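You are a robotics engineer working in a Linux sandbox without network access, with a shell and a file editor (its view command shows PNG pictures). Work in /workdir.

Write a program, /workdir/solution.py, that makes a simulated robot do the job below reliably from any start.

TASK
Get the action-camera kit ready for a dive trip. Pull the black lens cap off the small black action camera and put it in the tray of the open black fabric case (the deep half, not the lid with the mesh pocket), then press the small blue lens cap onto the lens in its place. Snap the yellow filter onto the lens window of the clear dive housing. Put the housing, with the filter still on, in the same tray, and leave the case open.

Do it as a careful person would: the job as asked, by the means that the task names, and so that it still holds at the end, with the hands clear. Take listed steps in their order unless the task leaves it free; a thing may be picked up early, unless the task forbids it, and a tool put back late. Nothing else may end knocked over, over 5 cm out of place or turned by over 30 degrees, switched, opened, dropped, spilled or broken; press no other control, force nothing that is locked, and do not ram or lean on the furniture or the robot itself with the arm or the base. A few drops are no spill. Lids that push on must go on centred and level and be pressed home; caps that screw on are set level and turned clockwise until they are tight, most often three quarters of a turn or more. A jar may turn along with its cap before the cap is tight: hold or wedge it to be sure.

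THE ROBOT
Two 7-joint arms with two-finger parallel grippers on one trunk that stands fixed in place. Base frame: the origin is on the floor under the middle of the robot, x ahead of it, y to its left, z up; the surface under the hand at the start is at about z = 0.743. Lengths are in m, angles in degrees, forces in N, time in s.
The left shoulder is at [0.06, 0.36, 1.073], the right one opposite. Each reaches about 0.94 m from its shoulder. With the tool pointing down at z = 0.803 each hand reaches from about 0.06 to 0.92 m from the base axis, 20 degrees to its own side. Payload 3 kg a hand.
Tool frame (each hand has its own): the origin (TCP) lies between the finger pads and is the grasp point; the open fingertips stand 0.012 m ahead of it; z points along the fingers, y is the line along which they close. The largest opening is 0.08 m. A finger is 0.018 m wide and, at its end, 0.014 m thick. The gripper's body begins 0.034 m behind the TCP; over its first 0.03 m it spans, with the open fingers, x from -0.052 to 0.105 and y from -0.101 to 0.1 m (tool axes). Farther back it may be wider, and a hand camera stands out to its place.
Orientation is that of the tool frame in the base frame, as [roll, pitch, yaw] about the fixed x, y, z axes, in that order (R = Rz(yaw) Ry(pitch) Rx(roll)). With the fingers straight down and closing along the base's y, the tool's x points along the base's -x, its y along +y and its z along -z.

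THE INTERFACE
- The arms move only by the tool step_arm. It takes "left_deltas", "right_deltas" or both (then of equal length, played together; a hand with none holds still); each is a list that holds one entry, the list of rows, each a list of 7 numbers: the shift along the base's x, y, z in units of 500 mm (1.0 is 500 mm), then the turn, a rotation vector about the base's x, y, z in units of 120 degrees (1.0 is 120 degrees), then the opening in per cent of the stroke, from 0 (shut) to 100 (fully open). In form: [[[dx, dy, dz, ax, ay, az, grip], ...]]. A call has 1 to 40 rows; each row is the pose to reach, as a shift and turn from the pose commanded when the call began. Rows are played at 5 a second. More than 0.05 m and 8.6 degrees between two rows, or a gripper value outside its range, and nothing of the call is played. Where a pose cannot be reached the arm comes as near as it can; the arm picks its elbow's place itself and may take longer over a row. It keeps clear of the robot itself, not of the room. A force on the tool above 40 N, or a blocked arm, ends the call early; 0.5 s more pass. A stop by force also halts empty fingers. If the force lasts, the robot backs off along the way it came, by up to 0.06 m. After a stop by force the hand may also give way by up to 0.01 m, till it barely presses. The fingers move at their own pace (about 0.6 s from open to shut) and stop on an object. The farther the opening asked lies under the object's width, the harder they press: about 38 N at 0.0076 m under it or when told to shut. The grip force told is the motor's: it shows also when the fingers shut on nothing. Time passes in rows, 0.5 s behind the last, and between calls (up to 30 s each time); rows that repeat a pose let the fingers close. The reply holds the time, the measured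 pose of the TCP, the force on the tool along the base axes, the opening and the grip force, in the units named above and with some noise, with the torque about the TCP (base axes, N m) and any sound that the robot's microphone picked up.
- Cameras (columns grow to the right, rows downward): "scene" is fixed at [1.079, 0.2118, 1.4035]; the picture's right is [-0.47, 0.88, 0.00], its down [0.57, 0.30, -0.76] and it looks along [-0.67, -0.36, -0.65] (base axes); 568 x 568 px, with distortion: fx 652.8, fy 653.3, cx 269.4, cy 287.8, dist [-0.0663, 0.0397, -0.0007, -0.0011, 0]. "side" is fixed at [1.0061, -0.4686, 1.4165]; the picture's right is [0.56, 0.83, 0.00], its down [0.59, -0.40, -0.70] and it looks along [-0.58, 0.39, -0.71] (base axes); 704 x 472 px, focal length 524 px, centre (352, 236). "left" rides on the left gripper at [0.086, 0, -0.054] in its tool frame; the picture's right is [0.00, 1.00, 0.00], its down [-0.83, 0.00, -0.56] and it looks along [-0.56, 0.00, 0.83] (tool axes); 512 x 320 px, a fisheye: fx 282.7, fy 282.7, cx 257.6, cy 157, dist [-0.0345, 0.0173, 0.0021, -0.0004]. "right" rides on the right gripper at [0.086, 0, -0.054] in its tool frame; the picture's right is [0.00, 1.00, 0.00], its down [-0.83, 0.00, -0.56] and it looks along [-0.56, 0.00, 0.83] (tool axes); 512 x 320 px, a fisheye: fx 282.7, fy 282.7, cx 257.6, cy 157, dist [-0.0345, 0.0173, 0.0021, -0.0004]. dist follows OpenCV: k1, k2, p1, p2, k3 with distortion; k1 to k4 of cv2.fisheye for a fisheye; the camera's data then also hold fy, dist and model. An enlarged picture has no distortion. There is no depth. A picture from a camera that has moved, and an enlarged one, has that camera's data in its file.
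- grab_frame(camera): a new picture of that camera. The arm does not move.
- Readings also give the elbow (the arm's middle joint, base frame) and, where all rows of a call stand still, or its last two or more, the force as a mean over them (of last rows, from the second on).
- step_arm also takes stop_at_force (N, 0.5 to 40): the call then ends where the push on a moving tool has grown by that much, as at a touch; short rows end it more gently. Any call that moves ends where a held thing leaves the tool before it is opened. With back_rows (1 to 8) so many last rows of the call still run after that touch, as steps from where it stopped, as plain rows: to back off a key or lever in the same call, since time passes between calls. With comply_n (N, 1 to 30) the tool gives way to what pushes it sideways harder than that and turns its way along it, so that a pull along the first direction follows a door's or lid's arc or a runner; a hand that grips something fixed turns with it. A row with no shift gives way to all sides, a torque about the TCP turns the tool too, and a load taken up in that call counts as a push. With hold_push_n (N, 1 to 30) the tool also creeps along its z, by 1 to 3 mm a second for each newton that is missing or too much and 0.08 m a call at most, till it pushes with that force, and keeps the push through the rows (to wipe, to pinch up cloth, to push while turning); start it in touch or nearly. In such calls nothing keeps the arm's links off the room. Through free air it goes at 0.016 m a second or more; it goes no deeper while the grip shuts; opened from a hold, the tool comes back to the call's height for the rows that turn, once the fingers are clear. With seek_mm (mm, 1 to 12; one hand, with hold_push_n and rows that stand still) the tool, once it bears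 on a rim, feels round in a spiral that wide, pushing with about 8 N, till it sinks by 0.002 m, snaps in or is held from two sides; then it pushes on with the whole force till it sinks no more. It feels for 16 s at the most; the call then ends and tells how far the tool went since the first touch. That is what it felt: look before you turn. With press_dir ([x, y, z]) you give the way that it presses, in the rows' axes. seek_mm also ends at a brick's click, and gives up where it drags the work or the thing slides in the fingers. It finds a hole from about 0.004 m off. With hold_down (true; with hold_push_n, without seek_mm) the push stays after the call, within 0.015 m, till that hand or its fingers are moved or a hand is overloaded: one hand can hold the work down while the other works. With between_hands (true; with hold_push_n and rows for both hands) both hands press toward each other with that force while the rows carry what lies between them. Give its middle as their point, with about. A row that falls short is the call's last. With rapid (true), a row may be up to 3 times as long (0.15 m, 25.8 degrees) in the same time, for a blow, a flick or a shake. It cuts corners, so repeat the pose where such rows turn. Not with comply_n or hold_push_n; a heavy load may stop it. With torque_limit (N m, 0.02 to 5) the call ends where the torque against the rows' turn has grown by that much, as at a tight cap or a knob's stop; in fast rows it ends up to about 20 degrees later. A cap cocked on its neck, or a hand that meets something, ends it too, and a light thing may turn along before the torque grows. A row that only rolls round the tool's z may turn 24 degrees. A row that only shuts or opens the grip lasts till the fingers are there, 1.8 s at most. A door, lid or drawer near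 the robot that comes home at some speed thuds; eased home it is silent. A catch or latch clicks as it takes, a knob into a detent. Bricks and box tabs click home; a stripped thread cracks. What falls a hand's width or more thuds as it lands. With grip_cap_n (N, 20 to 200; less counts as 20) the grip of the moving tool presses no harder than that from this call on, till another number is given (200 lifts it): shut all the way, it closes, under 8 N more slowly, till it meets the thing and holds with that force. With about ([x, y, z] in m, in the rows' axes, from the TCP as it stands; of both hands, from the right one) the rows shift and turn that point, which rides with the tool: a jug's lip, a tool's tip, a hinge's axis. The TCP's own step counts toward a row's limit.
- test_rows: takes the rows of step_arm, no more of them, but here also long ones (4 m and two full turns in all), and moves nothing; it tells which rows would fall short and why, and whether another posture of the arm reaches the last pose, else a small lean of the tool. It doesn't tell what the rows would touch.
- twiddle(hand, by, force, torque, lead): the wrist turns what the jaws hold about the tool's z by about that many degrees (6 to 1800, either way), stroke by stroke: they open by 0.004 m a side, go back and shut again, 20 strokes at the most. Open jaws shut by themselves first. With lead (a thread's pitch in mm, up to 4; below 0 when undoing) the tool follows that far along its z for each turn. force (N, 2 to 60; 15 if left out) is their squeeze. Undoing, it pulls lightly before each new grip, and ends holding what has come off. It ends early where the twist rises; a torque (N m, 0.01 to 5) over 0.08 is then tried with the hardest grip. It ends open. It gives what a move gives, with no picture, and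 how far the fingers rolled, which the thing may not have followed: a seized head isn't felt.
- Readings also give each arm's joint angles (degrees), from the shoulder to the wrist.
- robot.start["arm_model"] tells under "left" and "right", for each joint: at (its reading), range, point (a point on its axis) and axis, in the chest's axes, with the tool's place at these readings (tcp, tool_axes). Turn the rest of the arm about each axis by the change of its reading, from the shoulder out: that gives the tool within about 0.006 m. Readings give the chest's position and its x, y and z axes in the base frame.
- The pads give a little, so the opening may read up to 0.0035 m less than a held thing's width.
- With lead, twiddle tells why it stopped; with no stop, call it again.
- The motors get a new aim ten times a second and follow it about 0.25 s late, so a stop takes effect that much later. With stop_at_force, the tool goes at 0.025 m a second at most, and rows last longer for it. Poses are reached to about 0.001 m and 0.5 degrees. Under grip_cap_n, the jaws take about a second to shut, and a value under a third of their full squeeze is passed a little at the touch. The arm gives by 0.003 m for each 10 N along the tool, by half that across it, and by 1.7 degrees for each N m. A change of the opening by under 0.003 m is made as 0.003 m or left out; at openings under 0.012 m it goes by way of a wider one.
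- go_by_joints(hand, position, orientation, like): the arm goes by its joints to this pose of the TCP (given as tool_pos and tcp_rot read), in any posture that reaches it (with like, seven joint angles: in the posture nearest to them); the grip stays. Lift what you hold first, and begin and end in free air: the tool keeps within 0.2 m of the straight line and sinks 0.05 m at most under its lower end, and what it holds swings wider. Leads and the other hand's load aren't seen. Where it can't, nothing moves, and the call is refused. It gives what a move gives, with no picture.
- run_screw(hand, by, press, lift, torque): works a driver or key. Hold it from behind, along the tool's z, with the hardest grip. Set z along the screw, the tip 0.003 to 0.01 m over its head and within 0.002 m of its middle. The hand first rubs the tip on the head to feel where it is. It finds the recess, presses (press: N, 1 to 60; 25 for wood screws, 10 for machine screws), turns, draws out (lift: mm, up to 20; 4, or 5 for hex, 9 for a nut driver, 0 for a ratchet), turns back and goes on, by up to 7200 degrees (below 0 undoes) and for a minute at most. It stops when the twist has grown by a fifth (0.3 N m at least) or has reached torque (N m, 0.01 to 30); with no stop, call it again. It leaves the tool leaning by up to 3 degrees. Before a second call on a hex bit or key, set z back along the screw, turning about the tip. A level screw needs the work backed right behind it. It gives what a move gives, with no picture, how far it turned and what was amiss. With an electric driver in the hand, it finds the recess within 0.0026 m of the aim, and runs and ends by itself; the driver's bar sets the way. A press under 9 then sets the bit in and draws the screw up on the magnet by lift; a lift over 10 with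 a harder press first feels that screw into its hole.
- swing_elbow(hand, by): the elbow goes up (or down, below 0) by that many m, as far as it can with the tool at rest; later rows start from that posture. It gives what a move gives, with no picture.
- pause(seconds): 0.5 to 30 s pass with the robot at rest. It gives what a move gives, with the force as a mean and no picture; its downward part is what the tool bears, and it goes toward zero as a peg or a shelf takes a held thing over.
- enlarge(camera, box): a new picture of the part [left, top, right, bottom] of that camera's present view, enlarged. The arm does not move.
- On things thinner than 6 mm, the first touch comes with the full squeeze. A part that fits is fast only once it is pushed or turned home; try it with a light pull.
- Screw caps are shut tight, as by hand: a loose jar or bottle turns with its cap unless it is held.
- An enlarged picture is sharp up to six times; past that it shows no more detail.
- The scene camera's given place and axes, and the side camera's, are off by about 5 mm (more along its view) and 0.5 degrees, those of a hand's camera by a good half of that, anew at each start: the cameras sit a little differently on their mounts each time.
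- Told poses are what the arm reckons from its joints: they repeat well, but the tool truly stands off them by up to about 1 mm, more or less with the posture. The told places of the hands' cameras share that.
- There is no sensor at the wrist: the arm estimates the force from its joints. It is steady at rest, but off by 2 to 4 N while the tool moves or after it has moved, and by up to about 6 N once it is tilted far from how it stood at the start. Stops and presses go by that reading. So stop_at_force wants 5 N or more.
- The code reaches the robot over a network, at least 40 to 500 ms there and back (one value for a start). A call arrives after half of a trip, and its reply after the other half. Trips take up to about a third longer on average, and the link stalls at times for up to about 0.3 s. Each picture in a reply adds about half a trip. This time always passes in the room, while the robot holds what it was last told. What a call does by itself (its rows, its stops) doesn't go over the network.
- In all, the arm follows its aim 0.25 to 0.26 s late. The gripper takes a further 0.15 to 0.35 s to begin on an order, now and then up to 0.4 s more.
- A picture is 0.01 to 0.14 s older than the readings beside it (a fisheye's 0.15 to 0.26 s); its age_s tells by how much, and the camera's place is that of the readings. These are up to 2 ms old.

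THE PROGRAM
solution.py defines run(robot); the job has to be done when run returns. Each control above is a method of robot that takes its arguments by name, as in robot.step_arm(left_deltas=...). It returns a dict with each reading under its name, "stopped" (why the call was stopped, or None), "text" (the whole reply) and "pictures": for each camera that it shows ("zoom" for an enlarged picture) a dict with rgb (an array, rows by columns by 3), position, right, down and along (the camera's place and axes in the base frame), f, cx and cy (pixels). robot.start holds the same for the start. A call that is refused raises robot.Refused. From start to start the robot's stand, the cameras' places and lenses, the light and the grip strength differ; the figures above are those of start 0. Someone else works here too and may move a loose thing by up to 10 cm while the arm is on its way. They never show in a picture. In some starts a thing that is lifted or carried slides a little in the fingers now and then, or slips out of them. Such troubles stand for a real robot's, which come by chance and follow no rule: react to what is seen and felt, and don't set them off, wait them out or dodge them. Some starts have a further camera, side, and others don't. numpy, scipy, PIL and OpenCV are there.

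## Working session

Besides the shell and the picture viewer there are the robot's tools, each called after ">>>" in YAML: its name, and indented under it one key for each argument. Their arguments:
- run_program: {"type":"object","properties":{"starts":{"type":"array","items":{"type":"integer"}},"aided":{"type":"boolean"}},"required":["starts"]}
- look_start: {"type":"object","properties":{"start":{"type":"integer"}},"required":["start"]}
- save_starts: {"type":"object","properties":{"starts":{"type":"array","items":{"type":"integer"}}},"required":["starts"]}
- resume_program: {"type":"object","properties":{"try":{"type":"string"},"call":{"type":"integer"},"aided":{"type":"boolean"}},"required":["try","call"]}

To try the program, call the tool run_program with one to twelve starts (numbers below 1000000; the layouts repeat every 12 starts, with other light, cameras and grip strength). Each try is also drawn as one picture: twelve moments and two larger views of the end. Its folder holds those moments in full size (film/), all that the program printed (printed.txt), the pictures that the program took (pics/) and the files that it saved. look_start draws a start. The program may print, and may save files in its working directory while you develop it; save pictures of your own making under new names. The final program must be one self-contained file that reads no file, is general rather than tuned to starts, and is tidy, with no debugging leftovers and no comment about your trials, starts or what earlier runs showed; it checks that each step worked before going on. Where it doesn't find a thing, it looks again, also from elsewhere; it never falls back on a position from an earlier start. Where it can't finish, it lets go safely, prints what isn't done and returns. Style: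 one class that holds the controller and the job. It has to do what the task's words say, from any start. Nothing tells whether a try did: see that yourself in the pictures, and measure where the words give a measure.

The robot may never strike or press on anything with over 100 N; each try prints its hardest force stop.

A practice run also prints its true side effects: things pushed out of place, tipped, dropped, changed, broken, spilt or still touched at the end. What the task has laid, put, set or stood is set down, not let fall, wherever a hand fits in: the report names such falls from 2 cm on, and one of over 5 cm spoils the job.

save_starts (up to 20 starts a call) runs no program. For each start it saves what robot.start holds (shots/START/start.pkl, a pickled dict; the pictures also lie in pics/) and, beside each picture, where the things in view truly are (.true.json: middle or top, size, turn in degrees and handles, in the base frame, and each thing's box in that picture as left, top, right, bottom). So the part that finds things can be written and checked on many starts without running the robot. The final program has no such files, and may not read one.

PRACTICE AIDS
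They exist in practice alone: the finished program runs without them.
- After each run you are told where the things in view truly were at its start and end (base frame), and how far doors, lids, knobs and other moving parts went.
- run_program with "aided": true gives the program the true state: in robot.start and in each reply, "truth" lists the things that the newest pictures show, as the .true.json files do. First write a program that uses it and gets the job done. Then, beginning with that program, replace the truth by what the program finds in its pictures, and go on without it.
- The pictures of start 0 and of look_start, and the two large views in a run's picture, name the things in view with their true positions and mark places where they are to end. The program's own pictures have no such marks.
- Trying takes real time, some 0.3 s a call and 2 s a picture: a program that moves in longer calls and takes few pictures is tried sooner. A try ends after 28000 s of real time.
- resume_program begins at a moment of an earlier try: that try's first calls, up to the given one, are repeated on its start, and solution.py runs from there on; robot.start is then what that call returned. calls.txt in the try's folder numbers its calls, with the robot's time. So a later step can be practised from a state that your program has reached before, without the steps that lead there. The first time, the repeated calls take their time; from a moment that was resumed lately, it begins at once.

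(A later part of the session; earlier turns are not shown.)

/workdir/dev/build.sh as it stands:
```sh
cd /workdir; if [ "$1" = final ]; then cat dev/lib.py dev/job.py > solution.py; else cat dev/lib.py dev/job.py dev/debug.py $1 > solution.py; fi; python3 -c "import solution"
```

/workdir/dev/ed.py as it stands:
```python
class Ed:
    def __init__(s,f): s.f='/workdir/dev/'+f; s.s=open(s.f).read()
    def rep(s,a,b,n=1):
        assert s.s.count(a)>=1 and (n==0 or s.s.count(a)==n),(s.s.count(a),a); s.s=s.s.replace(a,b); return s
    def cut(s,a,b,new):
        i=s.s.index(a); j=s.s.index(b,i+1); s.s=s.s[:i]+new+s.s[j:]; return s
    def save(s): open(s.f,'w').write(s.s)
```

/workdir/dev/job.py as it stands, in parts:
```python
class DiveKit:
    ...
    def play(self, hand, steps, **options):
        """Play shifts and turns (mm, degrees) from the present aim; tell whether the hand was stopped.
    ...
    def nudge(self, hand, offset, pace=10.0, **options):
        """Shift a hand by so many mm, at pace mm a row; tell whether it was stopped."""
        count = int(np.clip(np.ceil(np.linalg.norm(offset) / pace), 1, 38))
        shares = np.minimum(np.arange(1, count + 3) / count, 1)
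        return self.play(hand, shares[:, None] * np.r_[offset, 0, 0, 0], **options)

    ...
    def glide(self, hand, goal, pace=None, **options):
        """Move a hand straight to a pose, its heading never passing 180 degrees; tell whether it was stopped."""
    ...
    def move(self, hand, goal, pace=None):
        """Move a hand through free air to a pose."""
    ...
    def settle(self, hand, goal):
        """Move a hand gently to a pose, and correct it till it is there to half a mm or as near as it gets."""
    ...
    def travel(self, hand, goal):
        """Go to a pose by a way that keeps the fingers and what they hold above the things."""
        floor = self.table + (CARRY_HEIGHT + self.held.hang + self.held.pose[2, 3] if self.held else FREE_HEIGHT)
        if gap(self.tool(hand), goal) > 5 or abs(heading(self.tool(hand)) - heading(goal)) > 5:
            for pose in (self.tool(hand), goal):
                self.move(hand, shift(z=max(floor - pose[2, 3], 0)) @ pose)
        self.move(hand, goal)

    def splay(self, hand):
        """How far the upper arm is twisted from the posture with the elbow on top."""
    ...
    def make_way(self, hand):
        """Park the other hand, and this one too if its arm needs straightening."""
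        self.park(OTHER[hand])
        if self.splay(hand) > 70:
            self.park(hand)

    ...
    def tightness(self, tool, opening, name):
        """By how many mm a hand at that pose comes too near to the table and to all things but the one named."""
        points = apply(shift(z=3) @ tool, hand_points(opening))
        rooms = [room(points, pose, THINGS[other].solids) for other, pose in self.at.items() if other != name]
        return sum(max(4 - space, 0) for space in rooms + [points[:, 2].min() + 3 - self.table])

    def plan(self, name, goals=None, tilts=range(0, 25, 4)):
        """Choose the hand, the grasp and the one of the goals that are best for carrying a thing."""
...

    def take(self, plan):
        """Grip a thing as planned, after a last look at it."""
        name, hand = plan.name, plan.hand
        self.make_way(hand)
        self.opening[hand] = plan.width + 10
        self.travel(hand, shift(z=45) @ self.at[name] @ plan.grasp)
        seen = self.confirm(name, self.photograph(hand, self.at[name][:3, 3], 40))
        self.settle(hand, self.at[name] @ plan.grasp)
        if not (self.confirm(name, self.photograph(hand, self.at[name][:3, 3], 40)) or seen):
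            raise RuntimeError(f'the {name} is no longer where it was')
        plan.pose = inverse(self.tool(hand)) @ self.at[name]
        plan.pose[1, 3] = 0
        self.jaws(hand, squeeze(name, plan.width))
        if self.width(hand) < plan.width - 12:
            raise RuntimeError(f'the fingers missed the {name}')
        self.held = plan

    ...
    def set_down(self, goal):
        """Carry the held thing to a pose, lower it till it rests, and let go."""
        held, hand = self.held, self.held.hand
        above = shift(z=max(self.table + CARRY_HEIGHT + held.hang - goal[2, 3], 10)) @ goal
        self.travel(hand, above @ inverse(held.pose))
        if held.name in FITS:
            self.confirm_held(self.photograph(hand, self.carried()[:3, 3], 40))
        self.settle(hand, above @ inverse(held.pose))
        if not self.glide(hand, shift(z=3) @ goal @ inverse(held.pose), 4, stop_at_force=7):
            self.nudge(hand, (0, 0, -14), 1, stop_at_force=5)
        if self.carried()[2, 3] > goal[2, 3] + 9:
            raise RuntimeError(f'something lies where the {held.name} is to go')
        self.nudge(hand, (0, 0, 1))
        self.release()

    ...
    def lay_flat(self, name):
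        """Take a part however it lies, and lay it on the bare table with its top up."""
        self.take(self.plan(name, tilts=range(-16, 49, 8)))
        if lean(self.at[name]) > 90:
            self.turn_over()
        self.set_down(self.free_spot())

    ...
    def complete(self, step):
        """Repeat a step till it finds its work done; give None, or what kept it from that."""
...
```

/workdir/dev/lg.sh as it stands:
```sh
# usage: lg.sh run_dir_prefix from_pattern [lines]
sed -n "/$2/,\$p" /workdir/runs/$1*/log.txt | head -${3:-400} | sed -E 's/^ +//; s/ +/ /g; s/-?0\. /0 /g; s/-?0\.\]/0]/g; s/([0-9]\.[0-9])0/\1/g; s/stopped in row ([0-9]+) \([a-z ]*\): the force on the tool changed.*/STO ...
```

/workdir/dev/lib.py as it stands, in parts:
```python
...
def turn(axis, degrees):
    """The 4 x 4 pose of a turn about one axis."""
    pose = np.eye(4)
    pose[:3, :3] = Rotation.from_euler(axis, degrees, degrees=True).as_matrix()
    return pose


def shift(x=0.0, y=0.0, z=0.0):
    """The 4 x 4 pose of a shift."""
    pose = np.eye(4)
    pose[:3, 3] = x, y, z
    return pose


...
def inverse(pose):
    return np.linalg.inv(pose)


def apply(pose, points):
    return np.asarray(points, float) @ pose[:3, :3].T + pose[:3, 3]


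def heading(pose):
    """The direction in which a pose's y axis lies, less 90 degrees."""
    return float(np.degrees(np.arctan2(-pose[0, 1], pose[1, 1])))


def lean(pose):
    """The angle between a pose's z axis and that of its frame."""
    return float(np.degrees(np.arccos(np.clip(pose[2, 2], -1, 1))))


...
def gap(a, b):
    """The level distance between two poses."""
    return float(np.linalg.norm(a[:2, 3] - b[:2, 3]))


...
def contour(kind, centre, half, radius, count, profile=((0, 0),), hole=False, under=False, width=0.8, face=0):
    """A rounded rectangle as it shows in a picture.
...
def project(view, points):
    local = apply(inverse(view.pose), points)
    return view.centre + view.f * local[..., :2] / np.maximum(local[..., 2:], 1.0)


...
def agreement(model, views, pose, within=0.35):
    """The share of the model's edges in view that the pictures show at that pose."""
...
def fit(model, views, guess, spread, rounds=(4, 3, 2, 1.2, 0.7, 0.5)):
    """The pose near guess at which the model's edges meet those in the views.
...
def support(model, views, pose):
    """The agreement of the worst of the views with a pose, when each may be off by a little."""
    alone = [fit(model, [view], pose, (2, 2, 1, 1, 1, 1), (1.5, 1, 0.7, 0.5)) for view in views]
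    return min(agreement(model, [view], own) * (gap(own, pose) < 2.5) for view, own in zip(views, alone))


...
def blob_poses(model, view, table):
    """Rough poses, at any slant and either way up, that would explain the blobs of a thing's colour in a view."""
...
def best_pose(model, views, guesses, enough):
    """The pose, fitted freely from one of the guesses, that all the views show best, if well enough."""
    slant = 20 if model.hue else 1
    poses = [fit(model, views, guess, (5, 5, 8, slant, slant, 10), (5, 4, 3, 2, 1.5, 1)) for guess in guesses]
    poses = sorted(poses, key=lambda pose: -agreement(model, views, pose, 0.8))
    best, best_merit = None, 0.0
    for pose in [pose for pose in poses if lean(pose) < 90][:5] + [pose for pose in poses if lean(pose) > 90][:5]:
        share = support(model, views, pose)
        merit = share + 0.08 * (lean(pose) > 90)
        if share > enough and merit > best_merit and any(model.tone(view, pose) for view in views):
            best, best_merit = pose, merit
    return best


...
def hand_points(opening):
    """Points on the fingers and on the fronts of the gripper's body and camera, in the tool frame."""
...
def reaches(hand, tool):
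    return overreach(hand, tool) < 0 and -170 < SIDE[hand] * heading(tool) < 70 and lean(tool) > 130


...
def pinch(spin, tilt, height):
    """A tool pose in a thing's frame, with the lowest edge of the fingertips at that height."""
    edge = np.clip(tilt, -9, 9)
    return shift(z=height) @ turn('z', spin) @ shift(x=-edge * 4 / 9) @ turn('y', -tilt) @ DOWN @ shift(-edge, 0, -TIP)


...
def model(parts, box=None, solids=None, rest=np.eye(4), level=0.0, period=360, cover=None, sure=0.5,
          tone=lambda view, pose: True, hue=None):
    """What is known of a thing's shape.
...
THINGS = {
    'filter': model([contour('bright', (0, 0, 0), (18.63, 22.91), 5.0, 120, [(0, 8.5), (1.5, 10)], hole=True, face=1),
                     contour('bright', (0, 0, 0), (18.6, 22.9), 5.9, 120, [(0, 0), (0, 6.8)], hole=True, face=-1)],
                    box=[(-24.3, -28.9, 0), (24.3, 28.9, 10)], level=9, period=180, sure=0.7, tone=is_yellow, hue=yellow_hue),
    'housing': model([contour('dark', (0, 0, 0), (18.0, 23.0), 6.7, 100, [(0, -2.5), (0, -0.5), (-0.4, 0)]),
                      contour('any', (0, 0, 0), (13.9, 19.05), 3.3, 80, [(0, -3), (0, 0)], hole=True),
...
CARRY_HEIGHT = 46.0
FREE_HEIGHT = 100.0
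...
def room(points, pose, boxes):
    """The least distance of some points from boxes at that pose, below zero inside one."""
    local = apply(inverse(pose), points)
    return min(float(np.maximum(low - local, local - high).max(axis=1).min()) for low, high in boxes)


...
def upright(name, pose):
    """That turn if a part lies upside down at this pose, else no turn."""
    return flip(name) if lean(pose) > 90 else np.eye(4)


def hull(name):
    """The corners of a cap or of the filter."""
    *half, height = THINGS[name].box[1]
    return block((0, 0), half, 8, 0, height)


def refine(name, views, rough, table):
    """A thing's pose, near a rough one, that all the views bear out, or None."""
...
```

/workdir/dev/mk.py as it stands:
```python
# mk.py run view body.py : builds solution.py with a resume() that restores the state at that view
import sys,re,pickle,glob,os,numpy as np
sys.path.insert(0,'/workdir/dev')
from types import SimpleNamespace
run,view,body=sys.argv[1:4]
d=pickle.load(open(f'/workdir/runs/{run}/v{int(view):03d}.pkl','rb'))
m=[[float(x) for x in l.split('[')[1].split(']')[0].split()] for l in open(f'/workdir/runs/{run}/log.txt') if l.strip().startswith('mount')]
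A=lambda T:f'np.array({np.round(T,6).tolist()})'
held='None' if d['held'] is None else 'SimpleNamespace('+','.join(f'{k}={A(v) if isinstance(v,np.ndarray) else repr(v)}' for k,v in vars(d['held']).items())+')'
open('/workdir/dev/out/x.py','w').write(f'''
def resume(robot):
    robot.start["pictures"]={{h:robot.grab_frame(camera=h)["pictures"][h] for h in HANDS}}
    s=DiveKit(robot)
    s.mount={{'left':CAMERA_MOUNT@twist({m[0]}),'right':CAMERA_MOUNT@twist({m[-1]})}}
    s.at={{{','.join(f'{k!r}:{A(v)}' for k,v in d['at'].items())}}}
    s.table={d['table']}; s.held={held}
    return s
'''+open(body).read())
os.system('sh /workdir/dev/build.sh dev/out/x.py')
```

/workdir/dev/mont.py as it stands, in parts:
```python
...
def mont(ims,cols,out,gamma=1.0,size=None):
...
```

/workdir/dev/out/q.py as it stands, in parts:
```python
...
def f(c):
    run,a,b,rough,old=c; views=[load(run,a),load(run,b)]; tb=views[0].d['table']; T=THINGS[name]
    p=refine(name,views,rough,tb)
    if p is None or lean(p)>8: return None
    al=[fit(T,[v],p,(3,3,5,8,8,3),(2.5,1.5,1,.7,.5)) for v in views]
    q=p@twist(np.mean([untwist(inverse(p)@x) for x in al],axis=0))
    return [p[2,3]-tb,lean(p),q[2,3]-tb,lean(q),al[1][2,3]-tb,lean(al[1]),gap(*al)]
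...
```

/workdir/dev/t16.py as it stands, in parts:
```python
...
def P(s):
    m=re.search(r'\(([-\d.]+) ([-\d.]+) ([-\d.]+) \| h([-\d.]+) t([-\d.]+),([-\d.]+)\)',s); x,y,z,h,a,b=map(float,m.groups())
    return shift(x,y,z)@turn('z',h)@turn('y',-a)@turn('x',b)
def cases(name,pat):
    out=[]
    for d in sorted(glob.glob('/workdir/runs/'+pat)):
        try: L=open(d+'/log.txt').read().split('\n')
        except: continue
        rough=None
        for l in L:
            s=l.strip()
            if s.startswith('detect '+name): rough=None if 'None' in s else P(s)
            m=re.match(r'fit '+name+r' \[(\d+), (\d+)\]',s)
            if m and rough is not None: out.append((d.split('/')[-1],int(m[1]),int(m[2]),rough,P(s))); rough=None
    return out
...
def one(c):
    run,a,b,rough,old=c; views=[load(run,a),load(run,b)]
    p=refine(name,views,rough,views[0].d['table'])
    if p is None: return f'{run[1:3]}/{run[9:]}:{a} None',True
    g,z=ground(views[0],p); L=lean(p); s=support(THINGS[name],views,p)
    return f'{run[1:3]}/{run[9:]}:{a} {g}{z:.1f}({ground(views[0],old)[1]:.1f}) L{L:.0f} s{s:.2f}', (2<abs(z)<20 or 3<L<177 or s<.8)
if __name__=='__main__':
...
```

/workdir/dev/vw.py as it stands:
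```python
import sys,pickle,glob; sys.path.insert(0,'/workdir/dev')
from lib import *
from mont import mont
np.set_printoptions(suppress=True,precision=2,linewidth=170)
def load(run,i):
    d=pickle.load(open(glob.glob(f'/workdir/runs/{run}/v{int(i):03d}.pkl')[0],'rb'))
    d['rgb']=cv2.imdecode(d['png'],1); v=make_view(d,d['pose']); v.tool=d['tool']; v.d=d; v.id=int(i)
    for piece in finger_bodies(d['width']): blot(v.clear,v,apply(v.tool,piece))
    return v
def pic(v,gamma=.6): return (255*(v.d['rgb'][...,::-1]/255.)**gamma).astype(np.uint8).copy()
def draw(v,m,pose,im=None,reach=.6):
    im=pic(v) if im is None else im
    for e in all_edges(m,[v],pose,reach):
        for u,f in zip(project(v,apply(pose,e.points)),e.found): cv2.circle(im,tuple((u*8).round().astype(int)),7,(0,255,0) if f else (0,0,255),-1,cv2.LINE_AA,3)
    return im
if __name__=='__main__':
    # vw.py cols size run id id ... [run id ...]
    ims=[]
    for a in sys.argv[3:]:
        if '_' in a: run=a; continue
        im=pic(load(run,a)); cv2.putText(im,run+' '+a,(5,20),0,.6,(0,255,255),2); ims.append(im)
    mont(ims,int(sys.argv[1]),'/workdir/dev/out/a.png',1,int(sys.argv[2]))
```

View /workdir/dev/out/a.png

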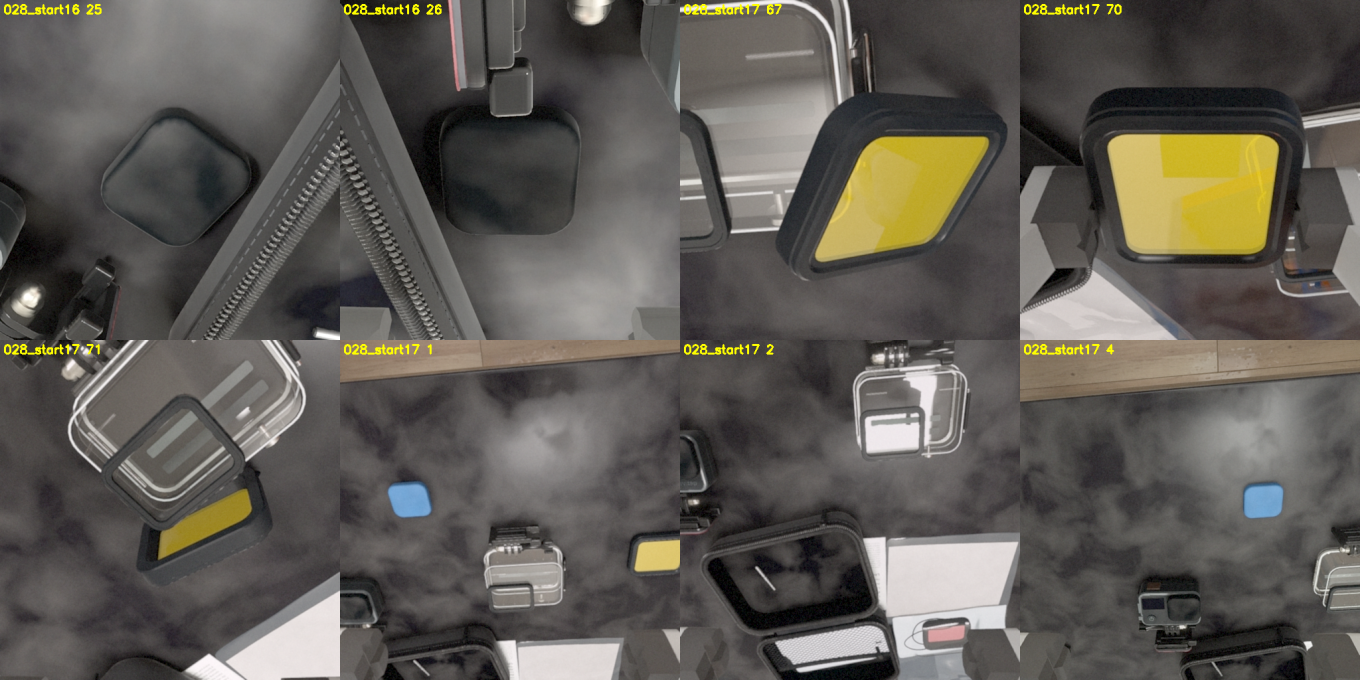

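```bash
cd /workdir && sh dev/lg.sh 028_start14 "#99 " 14 150 | grep -v "^<\|^> settle"; echo; sh dev/lg.sh 028_start14 "#425 " 14 150 | grep  "housing\|best";  sh dev/lg.sh 028_start14 "#427 " 60 150 | grep  "fit housing\|best"; grep -h "STOP\|stopped in" runs/02[0-8]*/log.txt | grep -o "changed by [0-9.]* N\|passed its limit at [0-9.]* N" | sort | uniq -c | sort -k1nr | head -5; grep "#256 " runs/028_start17/log.txt | cut -c150-420
```

```text
#99 view 23 right
confirm black cap 23 True (680.41 -43.93 744.9 | h167.51 t0.27,-0.12) d [ 0.9 0.1 -1.1 0 0 0.3] agree 0.97
#100 t189 r [ -0.9 0.5 -45.6 0.1 0.3 0.3] G -> (682.5 -44.0 763.1 | h-12.75 t-15.6,-0.19) F [0.2 0.2 -1.2] w45.1/45 g 0.1 
#101 t190 r [-0.6 -0.2 -0.6 0 0 0 ] -> (681.4 -44.3 762.2 | h-12.75 t-15.6,-0.19) F [0.4 0.1 -0.9] w45.1/45 g 0.0 
#102 view 24 right
confirm black cap 24 True (681.31 -43.72 746.09 | h167.65 t0.19,-0.11) d [-0.8 -0.4 1.2 0 0.1 0.1] agree 0.97
#103 t191 r [0 0 0 0 0 0] -> (681.1 -44.4 763.0 | h-12.75 t-15.6,-0.19) F [0.6 0.1 0.1] w29.1/30 g 2.7 stopped in row 1 (right hand): the force on the
> set_down (804.51 0.16 753.27 | h-165.13 t-0.19,-0.0)
#104 t192 r [ 0 0 45.1 0 0 0 ] -> (681.4 -44.0 807.2 | h-12.75 t-15.5,-0.19) F [0.2 -1.0 0.6] w29.1/30 g 3.0 
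#105 t194 r [123.2 44.3 1.6 -0.1 -0.5 27.2] -> (804.6 -0.2 809.2 | h14.49 t-16.0,-0.38) F [-0.2 -0.2 0.9] w29.1/30 g 2.8 
#106 t195 r [0 0.5 -0.4 0.1 0 0 ] G -> (804.2 0.7 808.9 | h14.49 t-16.0,-0.38) F [0.1 -0.6 1.3] w29.1/30 g 3.5 
#107 t196 r [ 0.3 -0.3 -0.1 0 0 0 ] -> (804.2 0.6 808.9 | h14.39 t-16.0,-0.38) F [0.1 -0.6 1.2] w29.1/30 g 3.1 

best filter [117] (794.6 -23.7 806.9 | h16.96 t1.37,21.72) lean 158 sup 0.99
best filter [117 118] (794.36 -23.82 806.41 | h17.0 t0.83,22.66) lean 157 sup 0.97
fit housing [117 118] (794.18 -21.16 800.2 | h16.02 t0.69,22.19) d [-0.79 -0.02 0.52 -0.12 0.41 0.81] agree [0.36 0.13]
best filter [117 118] (794.36 -23.82 806.41 | h17.0 t0.83,22.66) lean 157 sup 0.97
fit housing [117 118] (794.18 -21.16 800.2 | h16.02 t0.69,22.19) d [-0.79 -0.02 0.52 -0.12 0.41 0.81] agree [0.36 0.13]
fit housing [117 118] (794.87 -20.82 800.49 | h-162.66 t0.08,-22.04) d [ 1.55 -0.21 0.29 -0.04 -0.07 -0.41] agree [0.12 0.33]
best filter [121] (792.44 -17.66 792.7 | h16.7 t0.58,22.17) lean 22 sup 1.0
best filter [121 122] (792.35 -17.7 792.4 | h16.78 t0.45,22.15) lean 22 sup 1.0
fit housing [121 122] (792.99 -19.87 798.32 | h16.73 t0.33,22.47) d [ 0.12 0.02 -0.21 0.23 0.22 -0.08] agree [0.78 0.73]
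fit housing [121 122] (791.68 -20.14 797.02 | h-161.59 t-1.04,-22.16) d [ 1.23 0.36 -1.45 0.06 -0.09 1.47] agree [0.01 0.08]
      3 passed its limit at 40 N
      1 passed its limit at 47 N
stopped in row 4 (left hand): the force on the tool changed by as much as was asked; the commanded pose now lies on the row's line, as far along as the tool got
```

```bash
cd /workdir/dev && python3 - <<'E'
from ed import Ed
Ed('t16.py').rep("""if s.startswith('detect '+name): rough=None if 'None' in s else P(s)""","""if s.startswith('detect '+name) or re.match('best '+name+r' \\[\\d+\\]',s): rough=None if 'None' in s else P(s)""").rep("""    p=refine(name,views,rough,views[0].d['table'])
    if p""","""    T=THINGS[name]
    if lean(rough)>5 or len(sys.argv)>4:
        r=best_pose(T,views[:1],blob_poses(T,views[0],views[0].d['table']),T.sure); rough=rough if r is None else r
    p=refine(name,views,rough,views[0].d['table'])
    if p""").rep("3<L<177 or","5<L or").save()
Ed('lib.py').rep("""    return min(agreement(model, [view], own) * (gap(own, pose) < 2.5) for view, own in zip(views, alone))""","""    return min(agreement(model, [view], own) - 0.1 * max(gap(own, pose) - 0.9, 0) ** 2
               for view, own in zip(views, alone))""").save()
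E
export OMP_NUM_THREADS=1; python3 t16.py filter '02[3-8]*'; python3 t16.py 'blue cap' '02[3-8]*'
```

```text
52 25/10:78 t64.7(64.8) L34 s1.00; 26/12:85 t16.2(29.5) L32 s1.00; 26/15:56 t20.0(-0.4) L37 s0.92; 28/13:78 t38.2(52.2) L16 s1.00; 28/14:117 T54.8(54.8) L158 s0.98; 28/14:121 T40.5(40.4) L22 s1.00; 28/17:66 t18.6(12.7) L38 s0.79
45 25/10:25 t14.2(14.3) L59 s1.00; 25/9:30 t31.1(31.1) L9 s1.00; 25/9:34 t7.4(1.0) L178 s0.97; 26/12:46 t7.0(1.1) L178 s0.98; 26/13:30 t6.7(6.2) L179 s0.98; 28/13:29 t6.3(0.2) L179 s0.98; 28/14:45 t6.9(0.0) L178 s0.96; 28/14:54 t6.9(6.7) L178 s0.96; 28/14:57 t6.8(0.4) L178 s0.90; 28/17:35 t32.5(33.3) L11 s1.00
```

```bash
cd /workdir && grep -l "turn_over" runs/*/log.txt | tr '\n' ' '; grep -h "filter" runs/02[234]*/log.txt | sed -E 's/^ +//; s/ +/ /g' | cut -c1-130 | head -12; ls runs/022_start8/*.pkl runs/023_start8/*.pkl runs/024_start8/*.pkl | wc -l; head -20 dev/t14.py | cut -c1-200
```

```text
runs/022_start8/log.txt runs/023_start8/log.txt runs/024_start8/log.txt runs/025_start9/log.txt runs/026_start12/log.txt runs/026_start13/log.txt runs/028_start13/log.txt runs/028_start14/log.txt > locate filter
> measure filter (599.57 254.94 747.54 | h5.90 t0.49,-0.07) 0
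detect filter [9] (598.60 255.04 749.43 | h5.99 t0.02,-0.08) [1.0] 0.4s
fit filter [9, 10] (598.63 254.96 749.33 | h5.95 t0.01,-0.13) d [ 0.02 -0.08 -0.1 -0.05 0.01 -0.04] agree [1.0, 1.0]
fit filter [9] (598.56 255.07 749.51 | h5.98 t-0.02,-0.09) d [-0.06 0.12 0.18 0.04 0.04 0.03] agree [1.0]
fit filter [10] (598.50 254.92 749.49 | h5.93 t-0.20,-0.09) d [-0.14 -0.03 0.17 0.04 0.21 -0.02] agree [1.0]
> plan filter
< plan ns(name=filter,hand=left,grasp=(-0.00 0.00 13.00 | h-0.00 t-0.00,0.00),goal=(598.63 254.96 749.33 | h5.95 t0.01,-0.13),cost
> take ns(name=filter,hand=left,grasp=(-0.00 0.00 13.00 | h-0.00 t-0.00,0.00),goal=(598.63 254.96 749.33 | h5.95 t0.01,-0.13),cost
fit filter [11] (598.63 254.71 749.37 | h5.88 t-0.03,-0.12) d [-0.03 -0.25 0.04 0.01 0.05 -0.07] agree [1.0]
fit filter [11] (598.23 260.16 749.15 | h5.89 t0.01,-0.13) d [-3.86 1.22 -0.16 0. 0. -0.06] agree [0.65]
fit filter [11] (592.71 259.54 749.30 | h5.84 t0.02,-0.13) d [-1.42 1.18 -0.01 0. -0. -0.11] agree [0.4]
27
from vw import *
import lib,re
m=THINGS['black cap']
for run in ('021_start7','021_start8','020_start5','020_start6','019_start3'):
    t=open(f'../runs/{run}/log.txt').read()
    for kind,lv in (('camera',30),('black cap',0)):
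        for i in re.findall(r'detect %s \[(\d+)\] \('%kind,t)[:2]:
            v=load(run,i); w=load(run,int(i)+1); p=detect(m,[v],v.d['table']+lv,12)
            if p is None: print(kind[:3],i,None,end=' | '); continue
            p=fit(m,[v,w],p,(3,3,3,1,1,3),(3,2.5,2,2)); DBG.clear(); [m.tone(x,p) for x in (v,w)]
            print(kind[:3],i,'%.2f'%support(m,[v,w],p),*DBG,end=' | ')
    print()
```

```bash
cd /workdir && for d in 022 023 024; do echo $d $(grep -E "view|^ *> (turn_over|locate|set_down|measure)" runs/${d}_start8/log.txt | sed -E 's/^ *(#[0-9]+)? *//; s/\(.*//; s/ (left|right)//; s/view //' | tr '\n' ','); done | cut -c1-500
```

```text
022 > locate blue cap,> measure blue cap ,0,1,2,3,> turn_over,4,
023 > locate blue cap,> measure blue cap ,0,1,2,3,> turn_over,
024 > locate blue cap,> measure blue cap ,0,1,2,3,> turn_over,4,> set_down ,5,6,7,8,> locate filter,> measure filter ,9,10,11,12,> turn_over,13,> set_down ,14,15,16,17,
```

```bash
cd /workdir/dev && cat > out/q.py <<'E'
import sys; sys.path.insert(0,'/workdir/dev')
from t16 import *
name='filter'; T=THINGS[name]; ims=[]
outer=contour('any',(0,0,0),(24.3,28.9),10,120,[(0,0),(0,8.3),(-1.6,10)])
M=model([outer],box=T.box)
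for run,a,b in (('024_start8',15,16),('024_start8',16,17),('028_start14',117,118),('028_start17',66,67),('024_start8',9,10),('026_start12',90,91)):
    views=[load(run,a),load(run,b)]; tb=views[0].d['table']
    ps=[fit(T,views,g,(5,5,8,20,20,10),(5,4,3,2,1.5,1)) for g in blob_poses(T,views[1],tb)]
    ps=sorted(ps,key=lambda p:-agreement(T,views,p,.8))
    for fl in (0,1):
        c=[p for p in ps if (lean(p)>90)==fl][:5]; p=max(c,key=lambda p:support(T,views,p))
        al=[fit(T,[v],p,(2,2,1,1,1,1),(1.5,1,.7,.5)) for v in views]
        print(run,a,'z%.1f L%.0f s%.2f'%(p[2,3]-tb,lean(p),support(T,views,p)),'fine',[round(agreement(T,[v],q,.15),2) for v,q in zip(views,al)],'outer',[round(agreement(M,[v],q),2) for v,q in zip(views,al)])
        if a in (15,117,9): 
            v=views[1]; q=al[1]; c=project(v,q[:3,3]).astype(int); im=draw(v,M,q,pic(v,.5),.5); r=int(v.f*42/np.linalg.norm(v.pose[:3,3]-p[:3,3])); ims.append(im[max(c[1]-r,0):c[1]+r,max(c[0]-r,0):c[0]+r].copy())
mont(ims[0::2]+ims[1::2],3,'/workdir/dev/out/a.png',1,400)
E
python3 out/q.py
```

```text
024_start8 15 z-2.7 L6 s0.74 fine [0.96, 0.58] outer [0.15, 0.35]
024_start8 15 z9.4 L176 s0.93 fine [0.97, 0.74] outer [0.41, 0.71]
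024_start8 16 z-1.8 L7 s0.71 fine [0.63, 0.53] outer [0.37, 0.33]
024_start8 16 z10.7 L178 s0.97 fine [0.92, 0.89] outer [0.82, 0.82]
028_start14 117 z45.5 L22 s1.00 fine [1.0, 1.0] outer [0.44, 0.55]
028_start14 117 z59.7 L157 s0.98 fine [0.95, 0.9] outer [0.2, 0.27]
028_start17 66 z18.3 L38 s0.79 fine [0.79, 0.98] outer [0.64, 0.53]
028_start17 66 z30.6 L159 s0.57 fine [0.31, 0.37] outer [0.1, 0.09]
024_start8 9 z1.1 L0 s1.00 fine [1.0, 1.0] outer [0.53, 0.48]
024_start8 9 z15.4 L172 s0.74 fine [0.67, 0.71] outer [0.27, 0.02]
026_start12 90 z-2.0 L4 s0.84 fine [0.76, 0.52] outer [0.58, 0.51]
026_start12 90 z15.4 L171 s0.72 fine [0.64, 0.48] outer [0.1, 0.1]
```

View /workdir/dev/out/a.png

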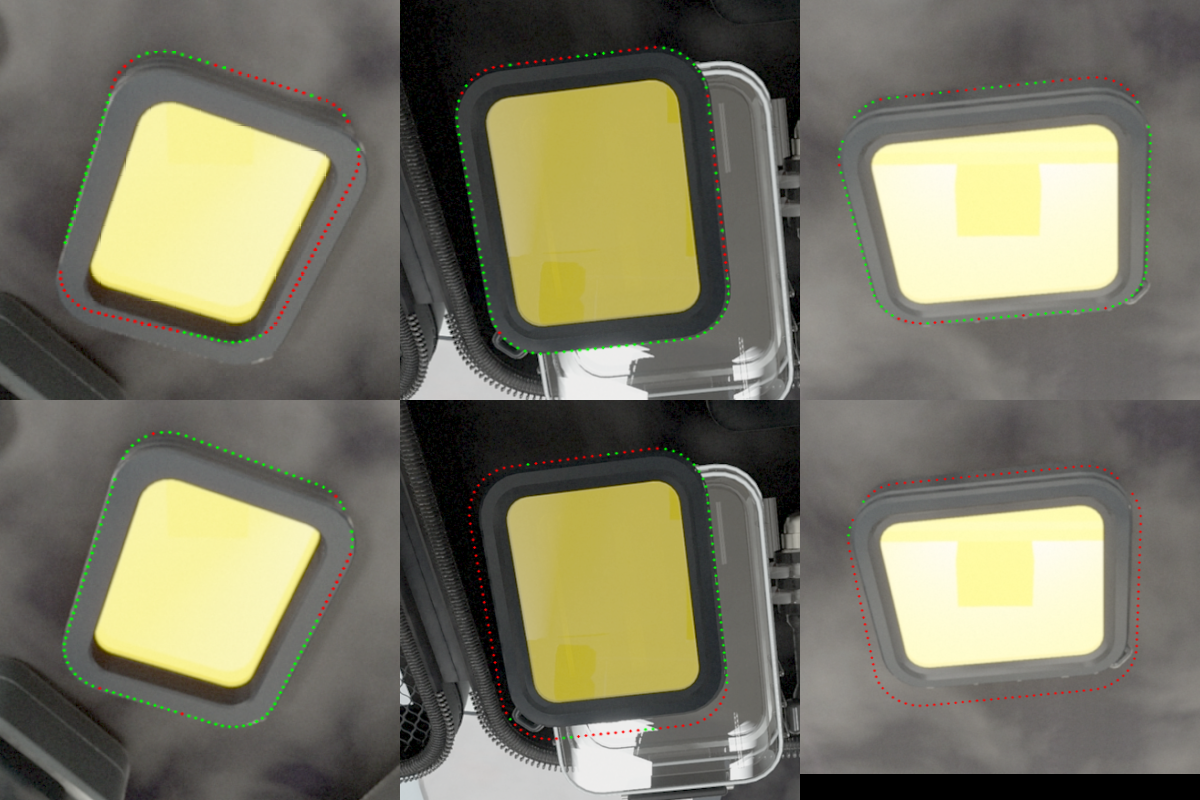

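```bash
cd /workdir/dev && python3 - <<'E'
from ed import Ed
Ed('lib.py').rep("merit = share + 0.08 * (lean(pose) > 90)","merit = share + 0.08 * sum(part.face * pose[2, 2] >= 0 for part in model.parts)").save()
Ed('job.py').cut('''        floor = self.table + (CARRY_HEIGHT''','''        self.move(hand, goal)

    def splay''','''        start, held, floor = self.tool(hand), self.held, self.table + FREE_HEIGHT
        if held and held.hand == hand:
            points = np.vstack([apply(held.pose, hull(held.name)), hand_points(held.width)])
            floor = self.table + CARRY_HEIGHT + held.hang - min((points @ pose[2, :3]).min() for pose in (start, goal))
        if gap(start, goal) > 5 or abs(heading(start) - heading(goal)) > 5:
            for pose in (start, goal):
                self.move(hand, shift(z=max(floor - pose[2, 3], 0)) @ pose)
''').rep('''        if not self.glide(hand, shift(z=3) @ goal @ inverse(held.pose), 4, stop_at_force=7):
''','''        if not all(self.glide(hand, shift(z=3) @ goal @ inverse(held.pose), 4, stop_at_force=7) for _ in range(2)):
''').rep('''        self.take(self.plan(name, tilts=range(-16, 49, 8)))
''','''        self.take(self.plan(name, tilts=range(-16, 49, 8)))
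        self.held.origin = None
''').rep('''    def take(self, plan):
        """Grip a thing as planned, after a last look at it."""
        name, hand = plan.name, plan.hand
        self.make_way(hand)
        self.opening[hand] = plan.width + 10
''','''    def draw_out(self, name, hand):
        """Drag a part away from what it lies against, with the shut fingers on its top."""
        top = self.at[name] @ upright(name, self.at[name]) @ shift(z=THINGS[name].box[1, 2])
        others = [(pose, THINGS[other].solids) for other, pose in self.at.items() if other != name]
        offset = max((30 * turn('z', way)[:3, 0] for way in range(0, 360, 15)),
                     key=lambda offset: sum(min(room([top[:3, 3] + share * offset], *other) for other in others)
                                            for share in (0.3, 1)))
        tool = min((top @ pinch(spin, 0, 1) for spin in range(0, 360, 15)),
                   key=lambda tool: (not reaches(hand, tool), self.tightness(tool, 0, name), abs(heading(tool))))
        self.opening[hand] = 0
        self.travel(hand, shift(z=45) @ tool)
        self.settle(hand, tool)
        self.play(hand, np.linspace(-0.6, 1, 24).clip(0)[:, None] * np.r_[offset, 0, 0, 0], hold_push_n=7)
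        self.nudge(hand, (0, 0, 45))
        self.at[name] = shift(*offset) @ self.at[name]

    def take(self, plan):
        """Grip a thing as planned, after a last look at it."""
        name, hand = plan.name, plan.hand
        self.make_way(hand)
        tight = self.tightness(self.at[name] @ plan.grasp, plan.width + 10, name)
        if tight > 6 and apply(self.at[name], hull(name))[:, 2].max() < self.table + 19:
            self.draw_out(name, hand)
            raise RuntimeError(f'the {name} lies too near to other things to be gripped')
        self.opening[hand] = plan.width + 10 - min(tight, 4)
''').save()
E
cat > out/b.py <<'E'
def run(robot):
    s=resume(robot); print(s.complete(s.stow_cap))
E
grep -n "view 25" ../runs/028_start16/log.txt; sed -n 95,100p ../runs/028_start16/calls.txt; python3 mk.py 028_start16 25 out/b.py
```

```text
177:      #96 view 25 right
95 210.8 s step_arm
96 211.2 s enlarge
97 213.9 s step_arm
98 214.3 s enlarge
99 220.0 s step_arm
100 221.2 s step_arm
```

>>> resume_program:
  try: "028_start16"
  call: 97
  aided: true

```text
start 16: the program ran to its end; ended at 385 s after 84 calls; force stops 0; side effects: none; picture: runs/029_start16/film.png
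truly, at the start (base frame, m): action camera middle [0.644, -0.106, 0.761], turned -88.0 degrees; clear dive housing middle [0.594, 0.09, 0.766], turned -85.0 degrees; black storage case tray top [0.763, -0.01, 0.749], turned -74.0 degrees; camera power button middle [0.654, -0.126, 0.771], slid to -0.0 (shut 0.0, open 0.001); black lens cap middle [0.634, -0.09, 0.775], turned -88.0 degrees; camera battery door middle [0.645, -0.14, 0.757], turned to 0.2 degrees (shut 0.0, open 90.0); mount thumb screw middle [0.68, -0.127, 0.76], turned to 0.0 degrees (shut 0.0, open 180.0); camera record button middle [0.62, -0.124, 0.756], slid to -0.0 (shut 0.0, open 0.001); tilting camera mount middle [0.676, -0.104, 0.76], turned -88.0 degrees; mount buckle middle [0.691, -0.105, 0.761], turned to 0.0 degrees (shut 0.0, open 50.0); fitted adhesive base middle [0.698, -0.103, 0.762], turned -91.0 degrees; yellow dive filter middle [0.579, 0.229, 0.749], turned -85.0 degrees; thumb screw middle [0.752, -0.263, 0.75], turned -55.0 degrees; blue storage case zip middle [0.721, 0.379, 0.77], slid to 0.104 (shut 0.104, open 0.0); housing latch middle [0.598, 0.132, 0.757], turned to -0.0 degrees (shut 0.0, open 80.0); housing record button middle [0.632, 0.11, 0.76], slid to -0.0 (shut 0.0, open 0.003)
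truly, at the end (base frame, m): action camera middle [0.644, -0.106, 0.761], turned -87.0 degrees; clear dive housing middle [0.594, 0.09, 0.766], turned -85.0 degrees; black storage case tray top [0.763, -0.01, 0.749], turned -75.0 degrees; black lens cap middle [0.739, -0.045, 0.752], turned -75.0 degrees; black storage case middle [0.765, -0.01, 0.762], turned -75.0 degrees; steel pin middle [0.776, -0.047, 0.75], turned -65.0 degrees; fitted adhesive base middle [0.698, -0.102, 0.762], turned -90.0 degrees; black storage case zip middle [0.689, 0.024, 0.771], slid to 0.0 (shut 0.104, open 0.0); mount buckle middle [0.692, -0.104, 0.761], turned to 0.1 degrees (shut 0.0, open 50.0); tilting camera mount middle [0.677, -0.104, 0.76], turned -87.0 degrees; mount thumb screw middle [0.681, -0.126, 0.76], turned to 0.0 degrees (shut 0.0, open 180.0); camera power button middle [0.655, -0.126, 0.771], slid to -0.0 (shut 0.0, open 0.001); contents leaflet middle [0.78, 0.05, 0.744], its own corners [[0.725, 0.082, 0.744], [0.731, 0.009, 0.744], [0.835, 0.017, 0.744], [0.83, 0.091, 0.744]], 100% lying open; battery door slide lock middle [0.655, -0.138, 0.769], slid to -0.0 (shut 0.0, open 0.005); camera battery door middle [0.646, -0.14, 0.757], turned to 0.2 degrees (shut 0.0, open 90.0); camera record button middle [0.621, -0.124, 0.756], slid to -0.0 (shut 0.0, open 0.001)
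truly, parts that move: camera power button slides from 0 (shut) to 1 (open) mm: -0 at the start, -0 to -0 on the way, -0 at the end; camera battery door turns from 0 (shut) to 90 (open) degrees: 0.2 at the start, 0.2 to 0.2 on the way, 0.2 at the end; mount thumb screw turns from 0 (shut) to 180 (open) degrees: 0 at the start, 0 to 0 on the way, 0 at the end; camera record button slides from 0 (shut) to 1 (open) mm: -0 at the start, -0 to -0 on the way, -0 at the end; mount buckle turns from 0 (shut) to 50 (open) degrees: 0 at the start, 0 to 0.1 on the way, 0.1 at the end; blue storage case zip slides from 104 (shut) to 0 (open) mm: 104 at the start, 104 to 104 on the way, 104 at the end; housing latch turns from 0 (shut) to 80 (open) degrees: -0 at the start, -0 to -0 on the way, -0 at the end; housing record button slides from 0 (shut) to 3 (open) mm: -0 at the start, -0 to -0 on the way, -0 at the end
None
```

```bash
cd /workdir; sh dev/build.sh
```

```text
(no output)
```

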